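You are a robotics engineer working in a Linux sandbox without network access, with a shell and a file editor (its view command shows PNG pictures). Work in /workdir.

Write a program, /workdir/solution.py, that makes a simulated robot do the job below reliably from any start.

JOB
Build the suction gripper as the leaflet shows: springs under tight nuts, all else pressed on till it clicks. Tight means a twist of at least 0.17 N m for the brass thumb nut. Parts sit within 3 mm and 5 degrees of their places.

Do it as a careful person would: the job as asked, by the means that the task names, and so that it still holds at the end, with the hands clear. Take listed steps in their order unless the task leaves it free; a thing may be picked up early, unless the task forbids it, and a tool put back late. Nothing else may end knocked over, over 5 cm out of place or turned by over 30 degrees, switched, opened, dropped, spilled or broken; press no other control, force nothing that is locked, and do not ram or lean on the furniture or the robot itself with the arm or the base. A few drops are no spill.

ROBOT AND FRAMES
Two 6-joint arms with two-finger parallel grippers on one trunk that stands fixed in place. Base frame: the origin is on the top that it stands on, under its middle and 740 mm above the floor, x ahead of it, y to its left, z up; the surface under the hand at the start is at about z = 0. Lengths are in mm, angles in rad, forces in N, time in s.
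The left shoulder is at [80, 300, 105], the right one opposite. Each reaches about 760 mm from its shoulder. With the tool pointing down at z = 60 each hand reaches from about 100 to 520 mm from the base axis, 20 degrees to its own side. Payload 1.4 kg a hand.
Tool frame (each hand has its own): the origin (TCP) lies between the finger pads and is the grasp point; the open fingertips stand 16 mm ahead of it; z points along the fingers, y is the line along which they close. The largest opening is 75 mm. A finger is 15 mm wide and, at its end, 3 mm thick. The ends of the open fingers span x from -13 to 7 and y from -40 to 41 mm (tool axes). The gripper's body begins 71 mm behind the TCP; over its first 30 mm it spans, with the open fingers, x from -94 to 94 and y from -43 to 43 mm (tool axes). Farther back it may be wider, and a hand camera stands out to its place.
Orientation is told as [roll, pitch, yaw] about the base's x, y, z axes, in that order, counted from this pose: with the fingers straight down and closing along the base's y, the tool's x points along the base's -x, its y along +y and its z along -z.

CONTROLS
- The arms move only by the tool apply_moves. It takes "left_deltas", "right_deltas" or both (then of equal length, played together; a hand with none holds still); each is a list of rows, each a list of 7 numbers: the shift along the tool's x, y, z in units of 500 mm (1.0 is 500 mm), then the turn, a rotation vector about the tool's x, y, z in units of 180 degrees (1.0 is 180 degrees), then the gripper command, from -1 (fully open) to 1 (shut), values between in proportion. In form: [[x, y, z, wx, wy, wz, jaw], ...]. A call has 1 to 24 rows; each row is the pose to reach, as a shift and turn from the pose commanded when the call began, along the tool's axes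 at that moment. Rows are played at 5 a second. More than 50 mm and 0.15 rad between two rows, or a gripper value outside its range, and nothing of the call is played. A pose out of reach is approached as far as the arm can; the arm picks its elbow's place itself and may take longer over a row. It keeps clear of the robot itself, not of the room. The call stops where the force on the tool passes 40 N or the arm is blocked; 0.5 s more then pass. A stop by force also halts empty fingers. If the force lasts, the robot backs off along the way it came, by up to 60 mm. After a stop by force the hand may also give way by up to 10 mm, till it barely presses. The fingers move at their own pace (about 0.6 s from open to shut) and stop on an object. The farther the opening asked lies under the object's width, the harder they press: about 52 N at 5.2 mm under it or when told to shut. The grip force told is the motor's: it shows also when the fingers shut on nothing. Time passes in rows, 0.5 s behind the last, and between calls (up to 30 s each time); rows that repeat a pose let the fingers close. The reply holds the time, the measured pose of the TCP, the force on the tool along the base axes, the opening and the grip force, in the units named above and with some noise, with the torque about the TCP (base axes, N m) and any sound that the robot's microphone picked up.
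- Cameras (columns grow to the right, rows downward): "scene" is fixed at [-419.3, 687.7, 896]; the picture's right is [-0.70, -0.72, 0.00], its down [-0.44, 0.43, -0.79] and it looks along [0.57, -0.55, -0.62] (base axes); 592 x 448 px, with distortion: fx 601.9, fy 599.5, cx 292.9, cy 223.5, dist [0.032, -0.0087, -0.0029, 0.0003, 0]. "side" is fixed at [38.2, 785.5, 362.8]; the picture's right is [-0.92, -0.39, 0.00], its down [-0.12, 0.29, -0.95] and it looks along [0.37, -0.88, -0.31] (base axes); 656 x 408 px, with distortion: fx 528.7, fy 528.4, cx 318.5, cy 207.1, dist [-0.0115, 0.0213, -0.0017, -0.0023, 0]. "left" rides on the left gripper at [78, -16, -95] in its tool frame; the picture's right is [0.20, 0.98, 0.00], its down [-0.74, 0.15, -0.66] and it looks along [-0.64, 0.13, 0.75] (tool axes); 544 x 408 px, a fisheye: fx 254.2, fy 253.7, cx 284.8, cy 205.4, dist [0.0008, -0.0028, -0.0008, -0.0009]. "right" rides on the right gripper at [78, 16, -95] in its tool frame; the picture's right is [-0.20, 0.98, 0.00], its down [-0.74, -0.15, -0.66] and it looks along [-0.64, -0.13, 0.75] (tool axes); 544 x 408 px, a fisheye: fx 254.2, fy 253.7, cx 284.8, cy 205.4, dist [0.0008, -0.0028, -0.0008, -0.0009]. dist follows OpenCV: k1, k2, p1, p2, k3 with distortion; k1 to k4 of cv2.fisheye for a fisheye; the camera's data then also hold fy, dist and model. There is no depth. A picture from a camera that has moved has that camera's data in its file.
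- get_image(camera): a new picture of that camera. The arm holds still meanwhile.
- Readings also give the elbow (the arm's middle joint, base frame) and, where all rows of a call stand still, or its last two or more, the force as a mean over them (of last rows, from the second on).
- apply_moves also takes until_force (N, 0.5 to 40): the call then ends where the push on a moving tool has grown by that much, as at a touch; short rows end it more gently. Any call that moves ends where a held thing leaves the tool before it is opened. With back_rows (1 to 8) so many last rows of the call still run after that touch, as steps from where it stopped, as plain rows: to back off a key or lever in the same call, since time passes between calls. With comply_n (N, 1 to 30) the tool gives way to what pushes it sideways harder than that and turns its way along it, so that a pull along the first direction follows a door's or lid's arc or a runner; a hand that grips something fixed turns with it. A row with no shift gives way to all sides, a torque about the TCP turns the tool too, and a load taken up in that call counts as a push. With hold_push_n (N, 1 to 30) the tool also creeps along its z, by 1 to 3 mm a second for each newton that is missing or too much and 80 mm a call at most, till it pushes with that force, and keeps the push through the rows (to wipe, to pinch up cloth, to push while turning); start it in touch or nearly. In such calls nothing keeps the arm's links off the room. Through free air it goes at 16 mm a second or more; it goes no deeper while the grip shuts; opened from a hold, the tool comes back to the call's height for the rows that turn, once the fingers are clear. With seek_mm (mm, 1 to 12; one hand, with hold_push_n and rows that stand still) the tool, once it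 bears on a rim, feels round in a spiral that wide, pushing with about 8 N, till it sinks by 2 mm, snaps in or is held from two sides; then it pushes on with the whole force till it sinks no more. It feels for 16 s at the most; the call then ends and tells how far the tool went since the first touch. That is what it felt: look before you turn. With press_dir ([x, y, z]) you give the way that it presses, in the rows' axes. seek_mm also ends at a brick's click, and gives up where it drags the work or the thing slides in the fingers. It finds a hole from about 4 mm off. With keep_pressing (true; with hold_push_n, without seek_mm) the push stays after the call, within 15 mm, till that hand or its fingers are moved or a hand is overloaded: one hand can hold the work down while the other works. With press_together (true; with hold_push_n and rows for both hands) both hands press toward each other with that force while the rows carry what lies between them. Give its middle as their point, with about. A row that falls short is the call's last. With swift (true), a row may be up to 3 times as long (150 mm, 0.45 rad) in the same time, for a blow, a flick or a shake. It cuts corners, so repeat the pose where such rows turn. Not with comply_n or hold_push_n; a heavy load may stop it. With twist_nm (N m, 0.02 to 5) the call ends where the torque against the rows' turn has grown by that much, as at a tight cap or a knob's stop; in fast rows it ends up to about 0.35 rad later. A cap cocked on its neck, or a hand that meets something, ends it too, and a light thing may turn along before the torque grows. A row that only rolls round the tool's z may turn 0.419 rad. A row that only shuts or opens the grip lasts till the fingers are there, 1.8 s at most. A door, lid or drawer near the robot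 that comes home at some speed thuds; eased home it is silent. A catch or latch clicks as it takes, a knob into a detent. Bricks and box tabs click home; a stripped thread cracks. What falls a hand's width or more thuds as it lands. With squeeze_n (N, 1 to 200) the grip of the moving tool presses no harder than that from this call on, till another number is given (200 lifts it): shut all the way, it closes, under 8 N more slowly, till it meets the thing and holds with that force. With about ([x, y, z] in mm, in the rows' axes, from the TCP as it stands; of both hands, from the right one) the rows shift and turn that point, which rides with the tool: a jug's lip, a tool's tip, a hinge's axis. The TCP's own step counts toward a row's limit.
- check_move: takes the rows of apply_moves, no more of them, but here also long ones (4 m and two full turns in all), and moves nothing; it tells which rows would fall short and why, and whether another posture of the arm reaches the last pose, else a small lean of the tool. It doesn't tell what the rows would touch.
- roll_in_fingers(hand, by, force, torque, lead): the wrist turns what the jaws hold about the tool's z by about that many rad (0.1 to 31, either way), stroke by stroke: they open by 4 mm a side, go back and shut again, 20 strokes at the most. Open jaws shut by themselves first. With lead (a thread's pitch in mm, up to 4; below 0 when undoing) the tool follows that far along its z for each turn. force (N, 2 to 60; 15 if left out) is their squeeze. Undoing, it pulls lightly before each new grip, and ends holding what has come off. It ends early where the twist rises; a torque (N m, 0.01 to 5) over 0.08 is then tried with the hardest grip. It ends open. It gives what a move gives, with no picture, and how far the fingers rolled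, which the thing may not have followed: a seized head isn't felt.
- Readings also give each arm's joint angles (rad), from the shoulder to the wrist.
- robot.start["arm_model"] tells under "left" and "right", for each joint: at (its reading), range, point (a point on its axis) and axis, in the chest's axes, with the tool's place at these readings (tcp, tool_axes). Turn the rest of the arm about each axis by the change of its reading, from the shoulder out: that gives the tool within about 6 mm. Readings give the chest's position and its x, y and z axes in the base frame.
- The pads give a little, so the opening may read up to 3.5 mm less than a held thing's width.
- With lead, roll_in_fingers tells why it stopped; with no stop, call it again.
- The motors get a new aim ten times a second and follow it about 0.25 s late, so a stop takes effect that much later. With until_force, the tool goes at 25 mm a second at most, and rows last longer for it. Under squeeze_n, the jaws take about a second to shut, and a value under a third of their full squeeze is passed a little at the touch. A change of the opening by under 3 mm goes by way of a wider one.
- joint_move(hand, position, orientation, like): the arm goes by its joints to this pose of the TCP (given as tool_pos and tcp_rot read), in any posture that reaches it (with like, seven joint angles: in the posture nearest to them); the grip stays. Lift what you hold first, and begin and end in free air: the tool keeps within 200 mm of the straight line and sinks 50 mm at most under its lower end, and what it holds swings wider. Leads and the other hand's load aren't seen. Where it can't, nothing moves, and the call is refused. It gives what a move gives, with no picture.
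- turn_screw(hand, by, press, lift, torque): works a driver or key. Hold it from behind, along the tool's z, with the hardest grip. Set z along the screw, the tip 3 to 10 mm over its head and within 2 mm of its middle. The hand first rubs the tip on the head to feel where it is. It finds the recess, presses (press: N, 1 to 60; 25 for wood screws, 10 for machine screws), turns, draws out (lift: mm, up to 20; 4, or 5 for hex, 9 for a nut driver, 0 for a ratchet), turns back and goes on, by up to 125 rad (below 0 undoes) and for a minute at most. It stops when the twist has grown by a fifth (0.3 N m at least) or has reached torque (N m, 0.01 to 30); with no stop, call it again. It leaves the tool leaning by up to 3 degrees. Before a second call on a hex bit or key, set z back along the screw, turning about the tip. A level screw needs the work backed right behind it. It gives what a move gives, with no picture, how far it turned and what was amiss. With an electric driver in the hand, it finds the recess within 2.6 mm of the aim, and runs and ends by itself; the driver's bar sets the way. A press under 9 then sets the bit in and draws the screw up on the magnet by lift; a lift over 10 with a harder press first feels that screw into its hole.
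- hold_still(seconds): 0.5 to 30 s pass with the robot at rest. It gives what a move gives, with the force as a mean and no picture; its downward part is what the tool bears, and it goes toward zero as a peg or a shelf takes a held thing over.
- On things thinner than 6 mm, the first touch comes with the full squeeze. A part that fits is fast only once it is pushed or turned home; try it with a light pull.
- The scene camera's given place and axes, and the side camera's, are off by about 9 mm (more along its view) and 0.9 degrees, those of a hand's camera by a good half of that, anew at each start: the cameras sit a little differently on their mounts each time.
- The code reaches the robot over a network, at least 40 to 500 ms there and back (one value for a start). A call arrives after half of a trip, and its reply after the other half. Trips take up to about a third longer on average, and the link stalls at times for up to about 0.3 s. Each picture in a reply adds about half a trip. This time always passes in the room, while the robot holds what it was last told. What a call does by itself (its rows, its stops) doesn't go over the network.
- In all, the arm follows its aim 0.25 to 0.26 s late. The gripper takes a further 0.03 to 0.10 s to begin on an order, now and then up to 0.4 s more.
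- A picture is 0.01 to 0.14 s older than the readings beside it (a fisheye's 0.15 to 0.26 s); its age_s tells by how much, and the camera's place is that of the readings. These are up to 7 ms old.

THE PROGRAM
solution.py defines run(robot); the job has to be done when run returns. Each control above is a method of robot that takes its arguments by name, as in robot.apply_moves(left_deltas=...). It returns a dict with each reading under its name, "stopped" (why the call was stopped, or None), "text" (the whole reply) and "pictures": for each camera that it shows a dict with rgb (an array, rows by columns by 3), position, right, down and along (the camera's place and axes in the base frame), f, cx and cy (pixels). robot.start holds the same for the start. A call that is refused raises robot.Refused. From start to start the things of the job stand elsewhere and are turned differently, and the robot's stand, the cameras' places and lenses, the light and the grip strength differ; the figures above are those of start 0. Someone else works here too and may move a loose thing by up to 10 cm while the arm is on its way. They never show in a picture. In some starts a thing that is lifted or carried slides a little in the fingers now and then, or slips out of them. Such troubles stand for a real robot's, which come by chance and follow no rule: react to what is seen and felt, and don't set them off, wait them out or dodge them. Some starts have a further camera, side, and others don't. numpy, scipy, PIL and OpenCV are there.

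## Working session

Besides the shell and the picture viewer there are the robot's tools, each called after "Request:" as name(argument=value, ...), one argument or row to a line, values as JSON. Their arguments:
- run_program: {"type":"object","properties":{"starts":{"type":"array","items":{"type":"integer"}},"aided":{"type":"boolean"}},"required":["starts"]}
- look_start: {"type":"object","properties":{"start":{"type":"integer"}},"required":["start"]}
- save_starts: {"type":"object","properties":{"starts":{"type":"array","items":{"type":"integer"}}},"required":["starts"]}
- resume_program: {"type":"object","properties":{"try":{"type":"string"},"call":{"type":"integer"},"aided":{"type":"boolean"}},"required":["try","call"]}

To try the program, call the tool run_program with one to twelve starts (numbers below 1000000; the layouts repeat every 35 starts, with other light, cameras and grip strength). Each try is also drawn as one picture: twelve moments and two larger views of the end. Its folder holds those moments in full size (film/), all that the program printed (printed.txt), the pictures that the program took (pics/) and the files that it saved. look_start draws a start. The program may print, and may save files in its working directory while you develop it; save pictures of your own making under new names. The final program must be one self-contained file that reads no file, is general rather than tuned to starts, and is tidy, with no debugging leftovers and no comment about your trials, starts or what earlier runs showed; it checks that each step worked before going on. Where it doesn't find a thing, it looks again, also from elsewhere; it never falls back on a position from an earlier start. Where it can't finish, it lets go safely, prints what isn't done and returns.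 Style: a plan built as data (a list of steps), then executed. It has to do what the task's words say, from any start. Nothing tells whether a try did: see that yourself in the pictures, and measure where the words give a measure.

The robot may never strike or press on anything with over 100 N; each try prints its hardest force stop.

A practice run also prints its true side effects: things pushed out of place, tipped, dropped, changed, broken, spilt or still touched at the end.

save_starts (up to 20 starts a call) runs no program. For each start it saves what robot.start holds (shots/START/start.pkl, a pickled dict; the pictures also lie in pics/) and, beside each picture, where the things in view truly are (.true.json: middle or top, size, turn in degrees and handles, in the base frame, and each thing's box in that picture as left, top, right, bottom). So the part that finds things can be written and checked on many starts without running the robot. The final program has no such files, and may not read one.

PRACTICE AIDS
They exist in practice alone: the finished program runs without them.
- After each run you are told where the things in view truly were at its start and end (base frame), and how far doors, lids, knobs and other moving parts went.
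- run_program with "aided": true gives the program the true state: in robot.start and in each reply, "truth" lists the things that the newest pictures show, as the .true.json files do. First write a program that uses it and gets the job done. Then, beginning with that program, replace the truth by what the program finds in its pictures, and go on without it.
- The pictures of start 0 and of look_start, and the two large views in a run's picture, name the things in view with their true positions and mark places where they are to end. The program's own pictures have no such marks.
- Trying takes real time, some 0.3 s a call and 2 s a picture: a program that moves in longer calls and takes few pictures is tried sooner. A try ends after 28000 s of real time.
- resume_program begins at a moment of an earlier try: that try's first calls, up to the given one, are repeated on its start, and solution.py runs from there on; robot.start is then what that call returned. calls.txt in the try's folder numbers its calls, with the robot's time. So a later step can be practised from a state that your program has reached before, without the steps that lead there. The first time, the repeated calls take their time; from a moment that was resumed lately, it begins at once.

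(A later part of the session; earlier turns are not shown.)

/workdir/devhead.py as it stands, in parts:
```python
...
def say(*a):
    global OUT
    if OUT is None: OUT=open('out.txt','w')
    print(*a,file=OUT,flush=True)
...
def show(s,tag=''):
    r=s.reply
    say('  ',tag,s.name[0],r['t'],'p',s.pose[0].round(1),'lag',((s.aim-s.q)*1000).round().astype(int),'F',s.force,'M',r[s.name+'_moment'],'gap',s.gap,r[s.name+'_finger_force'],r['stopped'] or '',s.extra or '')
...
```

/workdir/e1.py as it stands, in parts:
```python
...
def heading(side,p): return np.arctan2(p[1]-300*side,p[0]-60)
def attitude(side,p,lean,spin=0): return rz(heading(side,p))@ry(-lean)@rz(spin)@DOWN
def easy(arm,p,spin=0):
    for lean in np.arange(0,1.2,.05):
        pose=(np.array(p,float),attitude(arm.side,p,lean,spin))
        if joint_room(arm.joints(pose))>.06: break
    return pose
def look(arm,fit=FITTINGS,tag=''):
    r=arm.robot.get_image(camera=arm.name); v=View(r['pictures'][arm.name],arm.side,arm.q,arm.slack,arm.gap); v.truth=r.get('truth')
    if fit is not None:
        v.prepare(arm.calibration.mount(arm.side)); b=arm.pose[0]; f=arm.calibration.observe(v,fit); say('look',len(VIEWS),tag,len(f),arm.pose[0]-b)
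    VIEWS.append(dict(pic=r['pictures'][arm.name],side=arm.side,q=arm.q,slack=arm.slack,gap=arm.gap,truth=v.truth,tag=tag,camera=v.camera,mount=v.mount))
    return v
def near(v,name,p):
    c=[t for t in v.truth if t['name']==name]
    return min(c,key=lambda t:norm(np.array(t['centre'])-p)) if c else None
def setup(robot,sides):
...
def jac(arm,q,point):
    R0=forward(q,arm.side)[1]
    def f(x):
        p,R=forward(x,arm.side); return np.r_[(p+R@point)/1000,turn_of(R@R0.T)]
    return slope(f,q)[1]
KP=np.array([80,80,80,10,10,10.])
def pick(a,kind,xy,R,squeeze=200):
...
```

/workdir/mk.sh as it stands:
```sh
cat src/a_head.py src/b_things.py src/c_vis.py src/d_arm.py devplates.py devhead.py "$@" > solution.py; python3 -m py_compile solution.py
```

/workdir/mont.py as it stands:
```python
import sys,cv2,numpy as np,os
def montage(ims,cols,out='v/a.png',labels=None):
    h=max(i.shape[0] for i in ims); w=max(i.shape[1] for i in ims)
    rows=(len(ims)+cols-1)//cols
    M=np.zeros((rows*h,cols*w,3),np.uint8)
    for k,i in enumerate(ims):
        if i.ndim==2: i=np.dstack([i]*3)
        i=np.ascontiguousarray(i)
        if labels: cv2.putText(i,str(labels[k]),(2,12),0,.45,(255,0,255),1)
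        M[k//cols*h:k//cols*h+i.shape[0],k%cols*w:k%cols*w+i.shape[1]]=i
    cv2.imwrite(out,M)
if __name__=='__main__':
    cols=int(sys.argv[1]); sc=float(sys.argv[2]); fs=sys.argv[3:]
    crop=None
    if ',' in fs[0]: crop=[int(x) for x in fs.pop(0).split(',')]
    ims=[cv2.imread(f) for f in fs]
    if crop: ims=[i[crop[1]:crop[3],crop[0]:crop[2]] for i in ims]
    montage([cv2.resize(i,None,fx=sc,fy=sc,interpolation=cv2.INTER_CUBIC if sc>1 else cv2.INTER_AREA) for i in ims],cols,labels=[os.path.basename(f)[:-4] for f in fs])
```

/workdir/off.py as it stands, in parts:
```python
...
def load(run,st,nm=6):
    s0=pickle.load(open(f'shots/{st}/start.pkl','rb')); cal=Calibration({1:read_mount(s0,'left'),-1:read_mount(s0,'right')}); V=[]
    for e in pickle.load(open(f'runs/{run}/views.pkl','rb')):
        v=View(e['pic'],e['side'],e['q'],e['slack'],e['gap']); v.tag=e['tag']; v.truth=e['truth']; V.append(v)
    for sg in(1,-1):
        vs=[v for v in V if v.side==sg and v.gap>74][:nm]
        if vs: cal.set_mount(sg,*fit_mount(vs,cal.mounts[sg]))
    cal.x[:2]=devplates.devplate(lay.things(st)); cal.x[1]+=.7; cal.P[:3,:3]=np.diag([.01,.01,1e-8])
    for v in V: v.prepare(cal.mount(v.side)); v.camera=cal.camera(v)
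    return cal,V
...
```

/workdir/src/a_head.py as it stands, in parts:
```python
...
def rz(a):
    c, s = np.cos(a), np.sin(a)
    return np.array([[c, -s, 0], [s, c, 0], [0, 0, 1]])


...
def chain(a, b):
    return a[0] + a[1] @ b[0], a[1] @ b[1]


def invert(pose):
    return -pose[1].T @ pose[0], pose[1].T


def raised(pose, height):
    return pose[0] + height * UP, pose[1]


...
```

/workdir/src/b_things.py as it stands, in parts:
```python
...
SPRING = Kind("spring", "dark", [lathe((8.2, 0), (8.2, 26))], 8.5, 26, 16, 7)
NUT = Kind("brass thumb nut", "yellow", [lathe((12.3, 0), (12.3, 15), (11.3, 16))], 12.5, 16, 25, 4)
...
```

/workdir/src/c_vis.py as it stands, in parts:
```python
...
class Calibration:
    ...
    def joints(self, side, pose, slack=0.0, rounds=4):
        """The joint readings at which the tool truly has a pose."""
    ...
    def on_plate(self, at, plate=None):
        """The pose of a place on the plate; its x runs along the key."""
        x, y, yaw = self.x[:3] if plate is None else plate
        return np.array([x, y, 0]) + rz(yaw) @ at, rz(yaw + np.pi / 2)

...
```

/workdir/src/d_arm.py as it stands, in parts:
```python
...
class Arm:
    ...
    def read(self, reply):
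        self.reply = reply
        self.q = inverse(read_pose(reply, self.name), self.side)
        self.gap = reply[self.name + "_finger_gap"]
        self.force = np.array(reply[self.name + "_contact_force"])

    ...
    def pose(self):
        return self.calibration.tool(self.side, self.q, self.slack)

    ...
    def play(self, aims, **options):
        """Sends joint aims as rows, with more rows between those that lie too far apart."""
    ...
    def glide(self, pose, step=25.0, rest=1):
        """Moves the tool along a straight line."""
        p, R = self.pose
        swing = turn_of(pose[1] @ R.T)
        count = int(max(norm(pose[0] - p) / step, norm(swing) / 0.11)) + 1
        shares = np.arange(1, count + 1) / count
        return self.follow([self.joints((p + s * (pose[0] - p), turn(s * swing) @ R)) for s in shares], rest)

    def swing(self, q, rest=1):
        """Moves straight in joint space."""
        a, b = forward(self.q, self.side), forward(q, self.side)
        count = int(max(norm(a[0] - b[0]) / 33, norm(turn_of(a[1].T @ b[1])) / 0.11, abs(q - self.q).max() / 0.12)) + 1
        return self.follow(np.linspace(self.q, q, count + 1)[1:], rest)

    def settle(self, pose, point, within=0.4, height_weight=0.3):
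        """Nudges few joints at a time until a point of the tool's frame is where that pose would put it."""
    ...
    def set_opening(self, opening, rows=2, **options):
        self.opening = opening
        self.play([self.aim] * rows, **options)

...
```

Request:
run_program(
  starts=[0],
  aided=true,
)

```text
start 0: the program ran to its end; ended at 104 s after 94 calls; force stops 0; side effects: none; picture: runs/008_start0/film.png
truly, at the start (base frame, mm): spring middle [467.0, 189.0, 13.0], turned 146.0 degrees; spring middle [338.0, 86.0, 13.0], turned 8.0 degrees; spring middle [472.0, 150.0, 13.0], turned 6.0 degrees; spring middle [524.0, 244.0, 13.0], turned 174.0 degrees; vacuum ejector middle [267.0, 346.0, 16.0], turned -85.0 degrees; silencer middle [526.0, -48.0, 13.0], turned 155.0 degrees; box probe middle [413.0, -222.0, 26.0], turned 116.0 degrees; blanking cap middle [213.0, -235.0, 9.0], turned -144.0 degrees; blanking cap middle [486.0, -305.0, 9.0], turned -180.0 degrees; brass thumb nut middle [364.0, 246.0, 8.0], turned -115.0 degrees; suction cup middle [468.0, -153.0, 19.0], turned -72.0 degrees; brass thumb nut middle [205.0, -21.0, 8.0], turned 35.0 degrees; suction cup middle [383.0, -380.0, 19.0], turned 17.0 degrees; brass thumb nut middle [294.0, 170.0, 8.0], turned -174.0 degrees; suction cup middle [387.0, -509.0, 19.0], turned -13.0 degrees; brass thumb nut middle [529.0, 287.0, 8.0], turned 157.0 degrees
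truly, at the end (base frame, mm): spring middle [467.0, 189.0, 13.0], turned 146.0 degrees; spring middle [338.0, 86.0, 13.0], turned 8.0 degrees; spring middle [472.0, 150.0, 13.0], turned 6.0 degrees; spring middle [524.0, 244.0, 13.0], turned 174.0 degrees; vacuum ejector middle [267.0, 346.0, 16.0], turned -85.0 degrees; silencer middle [526.0, -48.0, 13.0], turned 155.0 degrees; box probe middle [413.0, -222.0, 26.0], turned 116.0 degrees; blanking cap middle [213.0, -235.0, 9.0], turned -144.0 degrees; blanking cap middle [290.0, -50.0, 59.0], turned -132.0 degrees; brass thumb nut middle [364.0, 246.0, 8.0], turned -115.0 degrees; suction cup middle [468.0, -153.0, 19.0], turned -72.0 degrees; brass thumb nut middle [205.0, -21.0, 8.0], turned 35.0 degrees; suction cup middle [383.0, -380.0, 19.0], turned 17.0 degrees; brass thumb nut middle [294.0, 170.0, 8.0], turned -174.0 degrees; suction cup middle [387.0, -509.0, 19.0], turned -13.0 degrees; brass thumb nut middle [529.0, 287.0, 8.0], turned 157.0 degrees
```

```bash
cd /workdir; cat runs/008_start0/out.txt | cut -c1-290 | tail -n +8
```

```text
0
3
6
7
8
7
4
3
look 6  7 [-0.02 -0.02 -0.19]
-0.3 0 25 right hand would fall short: row 17, 18, 19, 20, 21, 22, 23, 24 (row 17: the arm would meet the robot's body; short by 7.0 mm and 0.0 rad; no clear posture reaches the last pose from here; it does with the tool turned by [-0.506, 0.0, 0.157] rad about the base axes)
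-0.3 0 100 right hand would fall short: row 21, 22, 23, 24 (row 21: the arm would meet the robot's body; short by 5.0 mm and 0.0 rad; no clear posture reaches the last pose from here)
-0.3 0.7 25 right hand would fall short: row 20, 21, 22, 23, 24 (row 20: the arm would meet the robot's body; short by 13.0 mm and 0.0 rad; no clear posture reaches the last pose from here)
-0.3 0.7 100 right hand would fall short: row 20, 21, 22, 23, 24 (row 20: the arm would meet the robot's body; short by 6.0 mm and 0.0 rad; no clear posture reaches the last pose from here)
-0.3 1.4 25 right hand would fall short: row 19, 20, 21, 22, 23, 24 (row 19: the arm would meet the robot's body; short by 11.0 mm and 0.0 rad; no clear posture reaches the last pose from here)
-0.3 1.4 100 right hand would fall short: row 19, 20, 21, 22, 23, 24 (row 19: the arm would meet the robot's body; short by 10.0 mm and 0.0 rad; no clear posture reaches the last pose from here)
0 0 25 right hand would fall short: row 14, 15, 16, 17, 18, 19, 20, 21, 22, 23, 24 (row 14: the arm would meet the robot's body; short by 11.0 mm and 0.0 rad; no clear posture reaches the last pose from here)
0 0 100 right hand would fall short: row 19, 20, 21, 22, 23, 24 (row 19: the arm would meet the robot's body; short by 5.0 mm and 0.0 rad; no clear posture reaches the last pose from here)
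0 0.7 25 right hand would fall short: row 16, 17, 18, 19, 20, 21, 22, 23, 24 (row 16: the arm would meet the robot's body; short by 5.0 mm and 0.0 rad; no clear posture reaches the last pose from here)
0 0.7 100 right hand would fall short: row 20, 21, 22, 23, 24 (row 20: the arm would meet the robot's body; short by 6.0 mm and 0.0 rad; no clear posture reaches the last pose from here)
0 1.4 25 right hand would fall short: row 17, 18, 19, 20, 21, 22, 23, 24 (row 17: the arm would meet the robot's body; short by 10.0 mm and 0.0 rad; no clear posture reaches the last pose from here)
0 1.4 100 right hand would fall short: row 19, 20, 21, 22, 23, 24 (row 19: the arm would meet the robot's body; short by 11.0 mm and 0.0 rad; no clear posture reaches the last pose from here)
0.25 0 25 right hand would fall short: row 10, 11, 12, 13, 14, 15, 16, 17, 18, 19, 20, 21, 22, 23, 24 (row 10: the arm would meet the robot's body; short by 4.0 mm and 0.0 rad; no clear posture reaches the last pose from here)
0.25 0 100 right hand would fall short: row 16, 17, 18, 19, 20, 21, 22, 23, 24 (row 16: the arm would meet the robot's body; short by 12.0 mm and 0.0 rad; no clear posture reaches the last pose from here)
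0.25 0.7 25 right hand would fall short: row 13, 14, 15, 16, 17, 18, 19, 20, 21, 22, 23, 24 (row 13: the arm would meet the robot's body; short by 5.0 mm and 0.0 rad; no clear posture reaches the last pose from here)
0.25 0.7 100 right hand would fall short: row 19, 20, 21, 22, 23, 24 (row 19: the arm would meet the robot's body; short by 11.0 mm and 0.0 rad; no clear posture reaches the last pose from here)
0.25 1.4 25 right hand would fall short: row 16, 17, 18, 19, 20, 21, 22, 23, 24 (row 16: the arm would meet the robot's body; short by 4.0 mm and 0.0 rad; no clear posture reaches the last pose from here)
0.25 1.4 100 right hand would fall short: row 17, 18, 19, 20, 21, 22, 23, 24 (row 17: the arm would meet the robot's body; short by 6.0 mm and 0.0 rad; no clear posture reaches the last pose from here)
   follow2 r 25.8 p [356.6 -41.4 159.8] lag [  5 -23 -21  11  22  11] F [ 0.2  0.2 -1.1] M [0.04, 0.0, 0.02] gap 40.3 0.2  
   follow11 r 28.7 p [ 485.  -309.6  153.2] lag [  3  25 -24 -17  11  -6] F [-1.7 -0.3 -1.6] M [0.02, 0.03, -0.01] gap 40.3 0.0  
   follow5 r 30.6 p [ 482.5 -305.7   51.6] lag [  6  20   6 -16 -17   9] F [ 0.5 -0.4  0. ] M [-0.06, 0.03, -0.02] gap 40.3 0.0  
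   settle2 r 31.7 p [ 483.5 -305.4   51.7] lag [  4 -27   6 -20 -20   6] F [ 2.4 -0.9  0.4] M [-0.02, 0.04, 0.0] gap 40.3 0.0  
   settle2 r 32.8 p [ 484.  -304.9   52. ] lag [  3 -31   3 -20 -16  11] F [ 1.  -1.1  0.3] M [-0.03, 0.03, 0.0] gap 40.3 0.0  
   settle2 r 33.9 p [ 484.2 -305.7   53.1] lag [  4 -34   2 -14 -10   8] F [ 1.8 -0.3  0.5] M [0.01, 0.03, -0.01] gap 40.3 0.1  
   settle2 r 35.0 p [ 484.1 -305.3   53.2] lag [  7 -36   1 -10  -7   7] F [ 1.5 -0.8 -0.5] M [-0.01, 0.03, 0.01] gap 40.3 0.0  
look 7 hover blanking cap 0 [ 0. -0.  0.]
   follow4 r 36.7 p [ 483.7 -304.9   22.5] lag [  7  24   9 -15 -14 -10] F [-0.6 -0.1  1.3] M [-0.01, 0.02, -0.05] gap 40.3 0.1  
   settle2 r 37.8 p [ 484.2 -304.8   22.3] lag [  4  28   6 -17 -11 -11] F [ 0.  -0.4  0.3] M [-0.01, 0.01, -0.02] gap 40.3 0.2  
   settle2 r 38.9 p [ 483.7 -305.3   19.2] lag [  4  22   5 -20  -8 -11] F [-0.1  0.4  1.1] M [0.01, 0.04, -0.05] gap 40.3 0.1  
   settle2 r 40.0 p [ 484.2 -304.2   19.3] lag [  2 -24   4 -19  -5  11] F [ 1.5 -0.6 -0.3] M [-0.01, 0.0, 0.04] gap 40.3 0.1  
   settle2 r 41.1 p [ 484.3 -305.3   19.6] lag [  3 -29   4 -15  -4 -11] F [ 1.1 -0.8 -0.7] M [-0.02, 0.02, -0.01] gap 40.3 0.0  
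   settle2 r 42.1 p [ 484.4 -304.8   19.9] lag [  1 -32   4 -12  -4  13] F [ 2.4  0.2 -0.1] M [-0.06, 0.03, 0.02] gap 40.3 0.1  
look 8 around blanking cap 0 [ 0. -0.  0.]
   set_op6 r 44.7 p [ 484.3 -305.    19.9] lag [  1 -30   1  -8  -4  11] F [ 1.1  0.7 -0.5] M [0.0, 0.01, 0.04] gap 16.8 51.9  
held [ 1.39  0.   19.95]
   follow4 r 46.2 p [ 485.5 -304.4   68.5] lag [  1 -29 -20  21  -4  14] F [ 0.   0.4 -0.8] M [-0.03, -0.03, 0.04] gap 16.8 52.0  
look 9 lifted blanking cap 0 [ 0. -0.  0.]
{'name': 'blanking cap', 'centre': [487.0, -306.0, 58.0], 'size': [18.0, 18.0, 18.0], 'yaw': 180.0, 'tilt': 1, 'foot_top_z': [49.0, 67.0]} [ 487.09 -304.38   57.62]
   follow5 r 48.2 p [ 486.9 -305.2  163.1] lag [ -3  27 -28  30  -4  13] F [-3.   0.2 -1.4] M [-0.04, -0.05, 0.01] gap 16.8 52.2  
   follow12 r 51.3 p [282.  -50.7 157.5] lag [ -3 -22   6   2  -8   3] F [1.2 1.2 0.5] M [0.0, -0.01, 0.0] gap 16.8 51.7  
   follow4 r 52.8 p [285.8 -50.7  92.1] lag [-10 -31  16 -25  17 -11] F [ 2.1  1.4 -0.2] M [0.02, 0.03, -0.02] gap 16.8 51.5  
   settle2 r 53.9 p [290.2 -50.9  95.6] lag [ -7 -26   8 -19  10  -8] F [0.9 1.  0.4] M [0.0, 0.02, 0.02] gap 16.8 52.5  
   settle2 r 54.9 p [288.7 -51.7  93.9] lag [  5 -20  14 -14   8  -5] F [ 0.9  0.3 -1. ] M [0.0, 0.03, -0.02] gap 16.8 52.0  
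   settle2 r 56.0 p [288.7 -51.8  94.1] lag [  7 -28   9 -22   7  -3] F [1.2 0.8 0. ] M [-0.02, -0.03, -0.03] gap 16.8 52.1  
   settle2 r 57.1 p [288.8 -51.7  94.2] lag [  9 -29   6 -24   5  -2] F [ 0.6  0.3 -0.4] M [0.01, 0.02, -0.04] gap 16.8 51.9  
   settle2 r 58.2 p [289.7 -50.4  96.1] lag [ 10 -28   7 -23   3  -2] F [1.3 0.  0.2] M [0.03, 0.03, 0.02] gap 16.8 52.6  
   settle2 r 59.3 p [288.7 -50.5  95.4] lag [ 10 -18  13 -15   4  -3] F [1.5 1.5 0.3] M [-0.02, 0.04, 0.0] gap 16.8 52.0  
look 10 over 7 [-0.19 -1.37  0.32]
{'name': 'blanking cap', 'centre': [291.0, -50.0, 85.0], 'size': [18.0, 18.0, 18.0], 'yaw': -131.0, 'tilt': 1, 'foot_top_z': [76.0, 95.0]} [289.8  -50.35  75.82]
   follow4 r 61.1 p [288.6 -51.1  84.2] lag [  7  23  15 -20  17  16] F [ 0.1 -0.3  0.8] M [-0.01, 0.07, 0.0] gap 16.8 51.9  
   settle2 r 62.1 p [288.6 -50.6  80.5] lag [  6  22  10 -21  13  11] F [-0.3 -1.2  1. ] M [0.01, 0.08, 0.0] gap 16.8 51.8  
0.3918195808019805
look 11 over2 4 [-0.13 -0.1  -0.13]
{'name': 'blanking cap', 'centre': [291.0, -49.0, 70.0], 'size': [18.0, 18.0, 18.0], 'yaw': -132.0, 'tilt': 1, 'foot_top_z': [61.0, 79.0]} [289.49 -49.48  60.48]
   follow2 r 63.5 p [288.4 -50.4  78.3] lag [  6  20  27 -31  16 -15] F [ 0.  -0.1  2.8] M [0.0, 0.02, -0.01] gap 16.8 51.6  
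[-0.56  0.13  8.41]
   follow2 r 64.6 p [288.5 -50.5  77.9] lag [  6  20  36 -41  18 -15] F [ 0.2 -0.3  6.4] M [-0.05, 0.04, 0.0] gap 16.8 52.1  
[-0.46  0.03  8.01]
   follow3 r 65.9 p [288.2 -51.7  70.9] lag [  6  15  23 -31  21 -10] F [ 0.3 -0.1  2.7] M [0.01, 0.05, -0.02] gap 16.8 51.8  
[-0.83 -1.28  0.96]
   follow2 r 67.0 p [288.2 -51.6  70.3] lag [  5 -20  31 -36  19  11] F [1.8 1.5 4.5] M [0.01, 0.04, 0.0] gap 16.8 51.9  
[-0.66 -1.19  0.35]
look 12 on 0 [-0.    0.01 -0.  ]
{'name': 'blanking cap', 'centre': [290.0, -50.0, 60.0], 'size': [18.0, 18.0, 18.0], 'yaw': -131.0, 'tilt': 1, 'foot_top_z': [51.0, 69.0]}
   main3 r 68.5 p [288.2 -51.3  70.6] lag [ 1  3  5 -6  1  1] F [-0.4 -0.9  2.7] M [0.05, 0.03, -0.01] gap 16.8 52.2  
1 [-0.66 -0.86  0.68] tau [-0.1  -0.83 -0.4   0.23  0.05 -0.01]
   main3 r 69.8 p [288.4 -51.4  70.7] lag [ 1 10  6 -3  0 -1] F [-0.1  0.5  2.6] M [-0.01, 0.01, 0.0] gap 16.8 52.2  
2 [-0.52 -0.88  0.8 ] tau [ 0.14 -0.86 -0.75 -0.09 -0.08  0.02]
   main3 r 71.1 p [288.5 -51.7  70.6] lag [ 1 16  8 -2  0 -1] F [ 0.2 -0.1  2.5] M [0.03, 0.01, 0.02] gap 16.8 52.0  
3 [-0.4  -1.14  0.71] tau [-0.07 -0.82 -0.65 -0.03  0.04 -0.01]
   main3 r 72.4 p [288.5 -51.6  70.5] lag [ 2 18 13 -3  1 -1] F [0.2 1.1 3.6] M [0.0, 0.0, -0.04] gap 16.8 51.6  
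4 [-0.37 -1.15  0.61] tau [ 0.2  -1.22 -1.2  -0.27 -0.11  0.03]
   main3 r 73.7 p [288.5 -51.7  70.2] lag [ 2 26 18 -1  1 -1] F [-1.1 -0.8  4.9] M [0.0, -0.04, -0.02] gap 16.8 51.7  
6 [-0.42 -1.2   0.3 ] tau [ 0.1  -1.53 -0.83  0.33 -0.06  0.01]
   main3 r 75.0 p [288.5 -51.7  69.9] lag [ 2 32 25 -1  1 -2] F [-0.1 -0.7  6.2] M [0.03, -0.02, 0.01] gap 16.8 52.2  
8 [-0.44 -1.23 -0.08] tau [-0.13 -1.99 -1.39  0.13  0.06 -0.02]
   main3 r 76.2 p [288.9 -52.2  69.7] lag [ 4 41 30  1  4 -1] F [0.4 0.  8.2] M [-0.03, -0.01, 0.0] gap 16.8 52.3  
10 [-0.03 -1.71 -0.27] tau [-0.1  -2.68 -2.15 -0.1   0.04 -0.01]
   main3 r 77.5 p [288.1 -51.6  68.7] lag [ 2 50 39  2  3 -1] F [-0.2 -1.  11.7] M [0.15, -0.01, -0.02] gap 16.8 51.7  ['heard: snap']
13 [-0.91 -1.16 -1.26] tau [-0.18 -3.76 -2.68  0.19  0.08 -0.02]
   main3 r 78.8 p [287.4 -51.2  68.4] lag [ 0 61 49  2  3 -2] F [-0.2 -0.8 16.4] M [0.11, -0.04, -0.02] gap 16.8 51.6  
16 [-1.62 -0.74 -1.55] tau [-0.13 -5.3  -3.92  0.13  0.05 -0.01]
   main3 r 80.1 p [287.5 -51.5  67.8] lag [ 0 78 58  6  4 -1] F [ 1.6  0.3 17.6] M [0.12, -0.03, -0.01] gap 16.8 52.6  
20 [-1.45 -1.1  -2.15] tau [-0.35 -5.8  -4.84 -0.41  0.16 -0.04]
   main3 r 81.4 p [287.9 -52.1  67.1] lag [ 2 93 70  9  7 -1] F [ 0.7 -0.2 22.3] M [0.15, -0.11, -0.01] gap 16.7 51.8  
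24 [-1.16 -1.68 -2.83] tau [-0.23 -7.27 -5.72 -0.17  0.09 -0.02]
   main3 r 82.7 p [286.3 -52.8  65.1] lag [  0 106  79   9   6  -1] F [ 0.6 -0.9 24.2] M [0.16, -0.13, -0.01] gap 16.7 51.5  
28 [-2.86 -2.54 -4.86] tau [-0.36 -7.86 -6.02 -0.01  0.16 -0.04]
look 13 pressed 0 [-0.    0.01 -0.  ]
{'name': 'blanking cap', 'centre': [290.0, -50.0, 59.0], 'size': [18.0, 18.0, 18.0], 'yaw': -131.0, 'tilt': 1, 'foot_top_z': [50.0, 68.0]}
   main2 r 84.2 p [287.9 -51.6  69.4] lag [ 0  8  9 -2  0  0] F [ 0.  -0.4  2.2] M [0.14, -0.04, -0.02] gap 16.8 51.9  
   set_op4 r 85.7 p [288.1 -51.9  69.4] lag [ 1  7 10 -3 -1 -1] F [ 0.6 -1.2 -0.2] M [0.03, 0.02, -0.02] gap 33.7 0.1  
   follow3 r 87.0 p [289.6 -49.8 109.8] lag [  1 -23 -17  19  -2 -15] F [-0.8 -0.3 -0.5] M [0.04, -0.06, -0.01] gap 33.7 0.0  
look 14 left 0 [-0.    0.01 -0.  ]
{'name': 'blanking cap', 'centre': [290.0, -50.0, 59.0], 'size': [18.0, 18.0, 18.0], 'yaw': -132.0, 'tilt': 0, 'foot_top_z': [50.0, 68.0]}
   set_op4 r 88.9 p [288.6 -50.5 110.1] lag [  1 -23 -16  12  -2 -12] F [ 0.2  0.6 -0.1] M [-0.02, -0.02, -0.03] gap 0.3 40.0  
   follow3 r 90.2 p [311.4 -94.2 113. ] lag [ -2 -30  22 -20 -15 -11] F [1.  2.  0.2] M [0.01, -0.01, 0.02] gap 0.3 41.0  
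   follow3 r 91.5 p [308.  -95.8  73.4] lag [  4  21   9 -20 -14  15] F [0.4 0.9 0.6] M [-0.03, 0.02, 0.02] gap 0.3 40.4  
   main10 r 94.2 p [309.  -94.8  66.7] lag [  3  12  -6   4 -14  15] F [ 0.8 -0.4 12.4] M [-0.06, 0.09, 0.01] gap 0.3 39.9  
   main3 r 95.5 p [309.  -94.8  66.6] lag [  3  14  -8   6 -14  15] F [-0.2 -0.3 11.5] M [-0.12, 0.05, -0.01] gap 0.3 40.4  
   main20 r 100.2 p [308.8 -94.2  65.4] lag [  2  15 -15  14 -15  13] F [-0.3 -1.2 21.2] M [-0.11, 0.13, 0.03] gap 0.3 40.2  
   main3 r 101.5 p [308.8 -94.2  65.4] lag [  2  15 -15  14 -15  13] F [-0.2 -1.5 20.7] M [-0.15, 0.09, 0.04] gap 0.3 40.3  
   before regain r 101.5 p [308.8 -94.2  65.4] lag [  2  15 -15  14 -15  13] F [-0.2 -1.5 20.7] M [-0.15, 0.09, 0.04] gap 0.3 40.3  
   regain r 102.4 p [308.3 -95.7  67.7] lag [  3  -3 -25  25  -1   3] F [-0.8 -0.7 -0.7] M [0.0, -0.01, -0.03] gap 0.3 40.1  
   follow3 r 103.7 p [309.7 -93.7 114.3] lag [  3 -17 -24  24  14   9] F [ 0.  -0.6 -1.2] M [0.04, 0.03, 0.03] gap 0.3 40.2  
```

```bash
cd /workdir; sed -i 's/ cal.x\[1\]+=.7;//' e1.py off.py; cat >> e1.py <<'E'
def over(a,kind,held,seat,yaw,top,off=(0,0)):
    goal=chain((seat+np.r_[off,0],rz(yaw)),invert(held))
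    a.swing(a.joints(easy(a,(*seat[:2],165))))
    a.glide(raised(goal,top+12)); a.settle(raised(goal,top+12),held[0],1.0); v=look(a,tag='over '+kind.name); say(near(v,kind.name,a.pose[0]),chain(a.pose,held)[0])
    a.glide(raised(goal,top+3),6); say(a.settle(raised(goal,top+3),held[0])); v=look(a,tag='over2 '+kind.name); say(near(v,kind.name,a.pose[0]),chain(a.pose,held)[0])
    return goal
def push(a,goal,held,F,side=(0,0),n=3):
    z=chain(a.pose,held)[0][2]-chain(goal,held)[0][2]
    q=a.joints(raised(goal,max(z-1,0))); J=jac(a,q,held[0]); a.play([q+J.T@[*side,-F,0,0,0]/KP]*n); say(F,chain(a.pose,held)[0]-chain(goal,held)[0])
def leave(a,kind,goal,h=35):
    a.play([a.q]*2); a.set_opening(kind.width+14,3); a.glide(raised(goal,h)); v=look(a,[],tag='left '+kind.name); say(near(v,kind.name,a.pose[0])); a.glide(easy(a,(*goal[0][:2],165)))
E
cat > e2m.py <<'E'
def main(robot):
    cal,arms=setup(robot,[1]); a=arms[1]
    xy=(467,189); held=pick(a,SPRING,xy,attitude(1,xy,0.1),15)
    seat=cal.on_plate((-45,85,50))[0]
    goal=over(a,SPRING,held,seat,heading(1,seat)-heading(1,xy),52)
    for z in(48,42,34,24,12,2):
        a.glide(raised(goal,z),6); say(z,chain(a.pose,held)[0]-seat)
    leave(a,SPRING,goal,55)
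    xy=(364,246); held=pick(a,NUT,xy,attitude(1,xy,0))
    goal=over(a,NUT,held,seat,heading(1,seat)-heading(1,xy),52)
    for z in(50,46,43):
        a.glide(raised(goal,z),6); say(z,chain(a.pose,held)[0]-seat)
    push(a,goal,held,4); push(a,goal,held,4)
    v=look(a,[],tag='on'); say(near(v,NUT.name,a.pose[0]))
    pickle.dump((cal.x,cal.P,cal.last,cal.mounts,held,goal,a.aim),open('state.pkl','wb'))
    for by in(1,2,3,6,12):
        t=time.time(); a.read(robot.roll_in_fingers(hand='left',by=by,lead=2,torque=.25)); show(a,'roll %.1f'%(time.time()-t))
        v=look(a,[],tag='rolled'); say(near(v,NUT.name,a.pose[0]))
E
sh mk.sh e1.py e2m.py
```

```text
(no output)
```

Request:
run_program(
  starts=[0],
  aided=true,
)

```text
start 0: the program ran to its end; ended at 262 s after 106 calls; force stops 0; side effects: none; picture: runs/009_start0/film.png
truly, at the start (base frame, mm): spring middle [467.0, 189.0, 13.0], turned 146.0 degrees; spring middle [338.0, 86.0, 13.0], turned 8.0 degrees; spring middle [472.0, 150.0, 13.0], turned 6.0 degrees; spring middle [524.0, 244.0, 13.0], turned 174.0 degrees; vacuum ejector middle [267.0, 346.0, 16.0], turned -85.0 degrees; silencer middle [526.0, -48.0, 13.0], turned 155.0 degrees; box probe middle [413.0, -222.0, 26.0], turned 116.0 degrees; blanking cap middle [213.0, -235.0, 9.0], turned -144.0 degrees; blanking cap middle [486.0, -305.0, 9.0], turned -180.0 degrees; brass thumb nut middle [364.0, 246.0, 8.0], turned -115.0 degrees; suction cup middle [468.0, -153.0, 19.0], turned -72.0 degrees; brass thumb nut middle [205.0, -21.0, 8.0], turned 35.0 degrees; suction cup middle [383.0, -380.0, 19.0], turned 17.0 degrees; brass thumb nut middle [294.0, 170.0, 8.0], turned -174.0 degrees; suction cup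 middle [387.0, -509.0, 19.0], turned -13.0 degrees; brass thumb nut middle [529.0, 287.0, 8.0], turned 157.0 degrees
truly, at the end (base frame, mm): spring middle [295.0, 35.0, 63.0], turned 113.0 degrees; spring middle [338.0, 86.0, 13.0], turned 8.0 degrees; spring middle [472.0, 150.0, 13.0], turned 6.0 degrees; spring middle [524.0, 244.0, 13.0], turned 174.0 degrees; vacuum ejector middle [267.0, 346.0, 16.0], turned -85.0 degrees; silencer middle [526.0, -48.0, 13.0], turned 155.0 degrees; box probe middle [413.0, -222.0, 26.0], turned 116.0 degrees; blanking cap middle [213.0, -235.0, 9.0], turned -144.0 degrees; blanking cap middle [486.0, -305.0, 9.0], turned -180.0 degrees; brass thumb nut middle [295.0, 35.0, 87.0], turned -23.0 degrees; suction cup middle [468.0, -153.0, 19.0], turned -72.0 degrees; brass thumb nut middle [205.0, -21.0, 8.0], turned 35.0 degrees; suction cup middle [383.0, -380.0, 19.0], turned 17.0 degrees; brass thumb nut middle [294.0, 170.0, 8.0], turned -174.0 degrees; suction cup middle [387.0, -509.0, 19.0], turned -13.0 degrees; brass thumb nut middle [529.0, 287.0, 8.0], turned 157.0 degrees
```

```bash
cd /workdir; cat runs/009_start0/out.txt | grep -v settle | cut -c1-390 | tail -n +16
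```

```text
look 6  7 [ 0.11  0.22 -0.28]
   follow2 l 23.5 p [352.  -68.7 155.2] lag [  8 -36 -14  17  15 -15] F [ 0.3  0.4 -0.4] M [-0.04, 0.01, 0.01] gap 38.0 0.2  
   follow10 l 26.2 p [466.  191.8 144. ] lag [  0 -34   9 -20  10  -9] F [ 2.4 -0.2  0.6] M [-0.03, 0.04, 0.01] gap 38.0 0.0  
   follow5 l 28.1 p [463.1 191.8  63.5] lag [  6  29  -3 -14 -16  11] F [-0.2  0.7  0.4] M [0.0, 0.0, -0.02] gap 38.0 0.1  
look 7 hover spring 0 [-0. -0.  0.]
   follow5 l 36.6 p [464.1 189.2  24.1] lag [  2  27   7 -19  16  15] F [0.4 0.6 1. ] M [0.0, 0.03, -0.05] gap 38.0 0.0  
look 8 around spring 0 [-0. -0.  0.]
   set_op6 l 49.1 p [465.2 189.   25.3] lag [  0 -34  -2 -18   3  12] F [1.  0.4 0.8] M [-0.01, 0.03, -0.03] gap 16.6 12.3  
held [ 0.97  0.   25.34]
   follow3 l 50.4 p [468.1 188.6  71.6] lag [ -4  16 -23  26 -16 -17] F [-2.6  0.2 -0.7] M [0.01, -0.04, 0.0] gap 16.6 11.9  
look 9 lifted spring 0 [-0. -0.  0.]
{'name': 'spring', 'centre': [469.0, 189.0, 61.0], 'size': [17.0, 16.0, 26.0], 'yaw': 145.0, 'tilt': 0, 'foot_top_z': [47.0, 74.0]} [469.8  188.23  59.28]
   follow5 l 52.4 p [469.2 188.8 157. ] lag [ -3 -29 -22  27 -15 -12] F [-0.2 -0.9 -1.6] M [0.0, -0.03, 0.04] gap 16.6 12.3  
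   follow8 l 54.7 p [294.7  35.9 160.7] lag [  5 -25   1  27 -10  -4] F [ 1.  -1.1  1. ] M [-0.02, -0.01, 0.02] gap 16.6 12.5  
   follow2 l 55.8 p [290.1  38.8 138.5] lag [  5  28   0 -17  19  17] F [0.1 0.3 1.2] M [0.05, 0.04, -0.07] gap 16.6 12.7  
look 10 over spring 6 [ 0.54 -1.26  1.24]
{'name': 'spring', 'centre': [296.0, 33.0, 128.0], 'size': [17.0, 16.0, 26.0], 'yaw': 113.0, 'tilt': 1, 'foot_top_z': [114.0, 141.0]} [296.04  33.66 114.26]
   follow3 l 58.4 p [291.6  38.9 127.7] lag [ -3 -23   6 -24 -17 -13] F [ 0.9 -2.2  0.9] M [0.04, 0.01, 0.0] gap 16.6 11.9  
0.41019737054004846
look 11 over2 spring 5 [-0.29 -0.05  0.08]
{'name': 'spring', 'centre': [295.0, 34.0, 118.0], 'size': [17.0, 16.0, 26.0], 'yaw': 112.0, 'tilt': 1, 'foot_top_z': [105.0, 131.0]} [295.04  35.18 104.88]
   follow3 l 64.4 p [292.4  36.1 124.7] lag [ -8  20  20 -27 -14  -9] F [-0.5  0.5  0.4] M [0.01, -0.01, 0.0] gap 16.6 12.6  
48 [-1.32 -0.2  49.38]
   follow3 l 65.7 p [293.6  35.9 117. ] lag [ -9  21  16 -23 -14 -13] F [-0.6  0.6  0.5] M [0.03, -0.01, 0.03] gap 16.6 12.4  
42 [-0.07 -0.45 41.68]
   follow3 l 67.0 p [294.2  37.  109.1] lag [ -6  20  16 -24 -12  14] F [ 0.  -0.6  0.2] M [0.05, 0.04, -0.02] gap 16.6 12.9  
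34 [ 0.4   0.71 33.76]
   follow3 l 68.3 p [294.2  36.   99.4] lag [  4  19  19 -25  15  11] F [-0.1  0.1 -0.1] M [-0.01, 0.04, -0.03] gap 16.6 12.0  
24 [ 0.41 -0.3  24.14]
   follow4 l 69.7 p [294.2  37.1  86.2] lag [  9  21  12 -19  16  -8] F [ 0.3 -1.   0.3] M [0.01, 0.03, 0.03] gap 16.6 12.2  
12 [ 0.49  0.84 10.92]
   follow3 l 71.0 p [294.2  36.1  78.3] lag [ 10  24  12 -18  16  12] F [ 0.  -0.5  1.4] M [-0.01, 0.04, -0.01] gap 16.6 12.3  
2 [ 0.54 -0.21  3.01]
   leave2 l 72.1 p [293.3  35.7  77.8] lag [ 0  2 -3  1  1  0] F [ 0.3  0.6 -0.4] M [0.0, 0.01, 0.02] gap 16.6 12.3  
   set_op3 l 73.6 p [293.5  36.   77.7] lag [ 1  1 -2  0  1 -1] F [0.1 0.2 0. ] M [-0.01, 0.0, 0.0] gap 30.5 0.1  
   follow4 l 75.1 p [294.8  34.5 132.6] lag [ -4  22 -16  22 -16 -12] F [-0.9  1.4 -0.8] M [-0.02, 0.0, 0.07] gap 30.5 0.0  
look 12 left spring 0 [ 0.    0.01 -0.01]
{'name': 'spring', 'centre': [295.0, 35.0, 63.0], 'size': [17.0, 16.0, 26.0], 'yaw': 113.0, 'tilt': 0, 'foot_top_z': [50.0, 76.0]}
   follow3 l 76.7 p [292.6  38.  163.7] lag [ -5 -18 -29  25 -17 -11] F [-0.3 -0.8 -1.2] M [-0.02, -0.1, 0.0] gap 30.5 0.1  
   follow2 l 77.8 p [290.9  39.7 155.1] lag [ -6 -24   5 -19 -16  16] F [ 1.1 -2.4  1.1] M [0.04, 0.02, 0.02] gap 47.5 0.1  
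   follow8 l 80.2 p [364.3 249.9 148.3] lag [  3 -29  18  13  11  11] F [ 2.   0.3 -0.1] M [-0.04, 0.01, -0.02] gap 47.5 0.1  
   follow5 l 81.9 p [359.7 247.1  51.6] lag [  7  27   7 -23  10 -13] F [-0.3 -0.5  0.7] M [-0.04, 0.05, 0.03] gap 47.5 0.1  
look 13 hover brass thumb nut 0 [ 0.  0. -0.]
   follow4 l 84.8 p [362.2 246.2  19.8] lag [  6  25   9 -20   8  -9] F [-0.5  0.5  1.7] M [-0.04, 0.05, 0.01] gap 47.5 0.1  
look 14 around brass thumb nut 0 [ 0.  0. -0.]
   set_op6 l 91.5 p [362.9 246.2  19.6] lag [  2 -31  12  -6   3  -8] F [2.1 0.  0. ] M [-0.01, -0.01, 0.03] gap 23.3 52.6  
held [-0.96  0.   19.61]
   follow4 l 93.0 p [365.7 246.   67.7] lag [ -2 -27 -23  28   3  16] F [ 0.6  0.1 -1.2] M [0.04, 0.01, 0.0] gap 23.3 51.6  
look 15 lifted brass thumb nut 0 [ 0.  0. -0.]
{'name': 'brass thumb nut', 'centre': [367.0, 246.0, 56.0], 'size': [25.0, 25.0, 16.0], 'yaw': -114.0, 'tilt': 0, 'foot_top_z': [48.0, 64.0]} [366.72 245.85  56.13]
   follow5 l 95.0 p [366.1 245.2 159.3] lag [ -3 -28 -19  25   2  11] F [-0.3  0.  -1.4] M [0.0, -0.01, 0.0] gap 23.3 52.1  
   follow8 l 97.3 p [292.3  32.1 166.7] lag [ -4  17 -13 -21 -12  -9] F [-2.4  2.9 -1.8] M [0.04, 0.02, 0.01] gap 23.3 51.7  
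   follow3 l 98.6 p [294.8  31.8 133.1] lag [-11   9  -9  18  13 -14] F [-1.4  1.1 -1.2] M [-0.04, -0.01, 0.03] gap 23.3 51.7  
look 16 over brass thumb nut 5 [ 0.77 -0.82  0.61]
{'name': 'brass thumb nut', 'centre': [297.0, 33.0, 123.0], 'size': [25.0, 25.0, 16.0], 'yaw': -153.0, 'tilt': 0, 'foot_top_z': [115.0, 131.0]} [296.37  34.33 116.08]
   follow3 l 103.4 p [294.   36.3 120.6] lag [  8 -42  27 -30   6  14] F [ 2.4 -1.7  0.7] M [0.05, 0.03, -0.03] gap 23.3 52.2  
0.6728509691249319
look 17 over2 brass thumb nut 4 [-0.03  0.73 -0.39]
{'name': 'brass thumb nut', 'centre': [295.0, 34.0, 112.0], 'size': [25.0, 25.0, 16.0], 'yaw': -154.0, 'tilt': 1, 'foot_top_z': [104.0, 120.0]} [294.3   35.64 104.24]
   follow2 l 113.5 p [293.7  36.  120.5] lag [  0  24 -26  18   1  13] F [-1.8  2.5 -1.8] M [0.03, -0.02, 0.0] gap 23.3 52.0  
50 [-0.53  0.05 50.93]
   follow2 l 114.6 p [292.8  37.3 113.6] lag [  0  23  10 -17   1  13] F [-0.4 -0.3  1.5] M [0.02, 0.05, -0.03] gap 23.3 52.1  
46 [-1.57  1.62 43.95]
   follow2 l 115.7 p [292.7  37.  112.3] lag [ -1 -25  19 -26  -1  12] F [ 1.8 -0.5 -0.1] M [0.0, 0.04, 0.0] gap 23.3 52.1  
43 [-1.66  1.31 42.67]
   push3 l 117.0 p [292.9  35.9 110.8] lag [ -3  12  12 -23  -3   0] F [0.4 0.5 0.1] M [0.01, 0.04, -0.02] gap 23.3 52.5  
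4 [-1.36  0.16 41.24]
   push3 l 118.2 p [293.4  36.6 109.2] lag [ -2  15  10 -21  -2  -1] F [0.4 0.6 1. ] M [0.02, 0.05, -0.01] gap 23.3 52.3  
4 [-0.9   0.87 39.55]
look 18 on 0 [-0.01  0.   -0.  ]
{'name': 'brass thumb nut', 'centre': [295.0, 34.0, 97.0], 'size': [25.0, 25.0, 16.0], 'yaw': -153.0, 'tilt': 0, 'foot_top_z': [89.0, 105.0]}
   roll 3.9 l 124.7 p [296.   36.2 103.5] lag [-90  61 -83  -1  -2 891] F [ 1.5 -0.9  0.6] M [0.03, 0.02, 0.02] gap 37.7 0.0  ['fingers rolled: 0.995', 'strokes: 1']
look 19 rolled 0 [-0.01  0.   -0.  ]
{'name': 'brass thumb nut', 'centre': [295.0, 35.0, 91.0], 'size': [25.0, 25.0, 16.0], 'yaw': 152.0, 'tilt': 0, 'foot_top_z': [83.0, 99.0]}
   roll 14.1 l 150.1 p [295.8  37.3 104.6] lag [-67  69 -86  24   7 694] F [ 0.6 -1.4  1.7] M [0.01, 0.05, 0.04] gap 37.6 0.0  ['fingers rolled: 2.007', 'strokes: 3']
look 20 rolled 0 [-0.01  0.   -0.  ]
{'name': 'brass thumb nut', 'centre': [295.0, 35.0, 91.0], 'size': [25.0, 25.0, 16.0], 'yaw': 44.0, 'tilt': 0, 'foot_top_z': [83.0, 99.0]}
   roll 13.2 l 175.2 p [295.9  32.  105.9] lag [-55  48 -47  28   4 469] F [ 1.1 -0.6  1. ] M [-0.03, -0.01, 0.0] gap 37.6 0.1  ['fingers rolled: 3.002', 'strokes: 3']
look 21 rolled 0 [-0.01  0.   -0.  ]
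{'name': 'brass thumb nut', 'centre': [295.0, 35.0, 90.0], 'size': [25.0, 25.0, 16.0], 'yaw': -124.0, 'tilt': 0, 'foot_top_z': [82.0, 98.0]}
   roll 16.5 l 205.2 p [300.1  31.8  97.9] lag [ -3  -7   1  14  13 127] F [-1.6  0.9 -0.4] M [-0.02, -0.03, 0.04] gap 37.2 0.1  ['fingers rolled: 6.004', 'strokes: 3']
look 22 rolled 0 [-0.  0. -0.]
{'name': 'brass thumb nut', 'centre': [295.0, 35.0, 89.0], 'size': [25.0, 25.0, 16.0], 'yaw': -94.0, 'tilt': 0, 'foot_top_z': [81.0, 97.0]}
   roll 29.3 l 261.4 p [303.5  32.7  83.4] lag [  87   23 -107   93   13 -623] F [-0.7  0.8 -1.3] M [-0.01, -0.01, 0.01] gap 37.5 0.0  ['fingers rolled: 12.008', 'strokes: 6']
look 23 rolled 0 [-0.  0. -0.]
{'name': 'brass thumb nut', 'centre': [295.0, 35.0, 87.0], 'size': [25.0, 25.0, 16.0], 'yaw': -23.0, 'tilt': 0, 'foot_top_z': [79.0, 95.0]}
```

```bash
cd /workdir; tail -n 14 runs/009_start0/calls.txt | cut -c1-200; grep -c settle runs/009_start0/out.txt; sed -n '/look 16/,/look 17/p' runs/009_start0/out.txt | cut -c1-200; sed -n '/look 6/,/look 8/p' runs/009_start0/out.txt | cut -c1-200;  python3 mont.py 4 1.5 160,60,420,300 $(ls runs/009_start0/pics/*left.png | sed -n '9,20p')
```

```text
93 115.7 s apply_moves
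94 117.0 s apply_moves
95 118.2 s apply_moves
96 118.4 s get_image
97 124.7 s roll_in_fingers
98 124.9 s get_image
99 150.1 s roll_in_fingers
100 150.2 s get_image
101 175.2 s roll_in_fingers
102 175.4 s get_image
103 205.2 s roll_in_fingers
104 205.4 s get_image
105 261.4 s roll_in_fingers
106 261.6 s get_image
35
look 16 over brass thumb nut 5 [ 0.77 -0.82  0.61]
{'name': 'brass thumb nut', 'centre': [297.0, 33.0, 123.0], 'size': [25.0, 25.0, 16.0], 'yaw': -153.0, 'tilt': 0, 'foot_top_z': [115.0, 131.0]} [296.37  34.33 116.08]
   follow3 l 103.4 p [294.   36.3 120.6] lag [  8 -42  27 -30   6  14] F [ 2.4 -1.7  0.7] M [0.05, 0.03, -0.03] gap 23.3 52.2  
   settle2 l 104.5 p [294.2  36.2 122.7] lag [  5 -41  10 -24   3   9] F [ 0.7 -1.6  0.3] M [0.03, 0.04, 0.0] gap 23.3 51.8  
   settle2 l 105.6 p [295.   35.2 125.7] lag [  4 -37   8 -19   4  17] F [ 0.8 -1.9  0.7] M [0.03, 0.01, -0.03] gap 23.3 52.2  
   settle2 l 106.7 p [292.3  37.7 121.9] lag [  3 -25  13 -12   3  12] F [ 3.  -2.2  0.4] M [0.04, -0.01, -0.01] gap 23.3 51.9  
   settle2 l 107.8 p [293.8  35.5 126.4] lag [  2 -30   8 -16   1 -12] F [ 2.3 -2.1  0.2] M [-0.01, 0.0, 0.02] gap 23.3 52.3  
   settle2 l 108.8 p [294.5  36.  125.9] lag [  2  19  16 -13   2  -8] F [-1.6  1.2  1. ] M [0.02, 0.01, 0.02] gap 23.3 51.9  
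   settle2 l 109.9 p [294.7  36.8 123.6] lag [ 3 20 11 -6  1 15] F [0.5 0.7 0.1] M [0.03, 0.01, -0.02] gap 23.3 52.4  
   settle2 l 111.0 p [292.7  35.4 124.1] lag [  0 -31   9  -6   0  11] F [ 0.4 -1.5  0.3] M [0.02, 0.03, -0.03] gap 23.3 52.4  
   settle2 l 112.1 p [293.4  36.  124.2] lag [  0 -31   6 -16   0 -20] F [ 1.4 -1.4  0.2] M [0.02, 0.04, 0.01] gap 23.3 51.8  
0.6728509691249319
look 17 over2 brass thumb nut 4 [-0.03  0.73 -0.39]
look 6  7 [ 0.11  0.22 -0.28]
   follow2 l 23.5 p [352.  -68.7 155.2] lag [  8 -36 -14  17  15 -15] F [ 0.3  0.4 -0.4] M [-0.04, 0.01, 0.01] gap 38.0 0.2  
   follow10 l 26.2 p [466.  191.8 144. ] lag [  0 -34   9 -20  10  -9] F [ 2.4 -0.2  0.6] M [-0.03, 0.04, 0.01] gap 38.0 0.0  
   follow5 l 28.1 p [463.1 191.8  63.5] lag [  6  29  -3 -14 -16  11] F [-0.2  0.7  0.4] M [0.0, 0.0, -0.02] gap 38.0 0.1  
   settle2 l 29.2 p [463.6 191.3  63.4] lag [  9  20  -1 -26 -11  14] F [-1.5  0.6  0.1] M [0.03, 0.07, -0.04] gap 38.0 0.1  
   settle2 l 30.3 p [468.5 188.5  63.3] lag [  6  14   0 -16 -16  10] F [ 0.4 -0.4 -0.4] M [0.05, 0.02, -0.01] gap 38.0 0.1  
   settle2 l 31.4 p [468.9 188.2  63.2] lag [  4  12  -4  31 -11 -16] F [ 1.1 -0.4  0. ] M [0.03, 0.0, 0.03] gap 38.0 0.1  
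   settle2 l 32.5 p [464.  189.6  63.3] lag [  3   9  -3  23  -8 -13] F [-0.9  0.4  0.3] M [0.0, -0.04, -0.02] gap 38.0 0.2  
   settle2 l 33.6 p [463.3 189.4  63.4] lag [  2   5   0 -24  -7 -18] F [ 0.1 -0.7 -0.7] M [-0.01, 0.03, 0.04] gap 38.0 0.0  
   settle2 l 34.6 p [466.6 189.7  63.2] lag [  2   4   0 -22  -4 -12] F [-0.2  0.1 -0.5] M [0.02, 0.05, 0.01] gap 38.0 0.1  
look 7 hover spring 0 [-0. -0.  0.]
   follow5 l 36.6 p [464.1 189.2  24.1] lag [  2  27   7 -19  16  15] F [0.4 0.6 1. ] M [0.0, 0.03, -0.05] gap 38.0 0.0  
   settle2 l 37.7 p [464.3 188.8  20.8] lag [  1  20   8 -26  18  11] F [-1.4  1.   0. ] M [-0.04, 0.05, -0.01] gap 38.0 0.1  
   settle2 l 38.8 p [466.7 189.6  21. ] lag [  1 -27   4 -21  16   8] F [ 0.7 -0.4  0.4] M [-0.02, 0.02, -0.05] gap 38.0 0.0  
   settle2 l 39.9 p [465.9 188.4  21.4] lag [  0 -29   1  19  12   6] F [ 0.9 -0.2 -0.2] M [-0.01, -0.02, -0.05] gap 38.0 0.1  
   settle2 l 41.0 p [466.1 188.7  21.6] lag [  0 -33   2  20   9 -21] F [ 2.9 -1.1  1.2] M [-0.01, 0.0, 0.04] gap 38.0 0.1  
   settle2 l 42.1 p [466.2 189.7  21.7] lag [  0 -34  -3  26   6 -17] F [ 2.5 -1.5 -0.2] M [-0.02, -0.05, 0.01] gap 38.0 0.0  
   settle2 l 43.2 p [465.8 190.   22. ] lag [  1 -39   1  21   5  13] F [ 1.2 -0.5 -0.1] M [0.02, -0.04, -0.03] gap 38.0 0.1  
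   settle2 l 44.3 p [465.3 189.9  22.2] lag [  1 -42   2  12   4  12] F [ 0.3 -0.7 -0.3] M [-0.01, -0.05, -0.04] gap 38.0 0.0  
   settle2 l 45.4 p [465.2 190.2  23.6] lag [  2 -39  -1 -19   2  13] F [ 0.8 -0.9  0.4] M [-0.01, -0.01, 0.0] gap 38.0 0.0  
look 8 around spring 0 [-0. -0.  0.]
```

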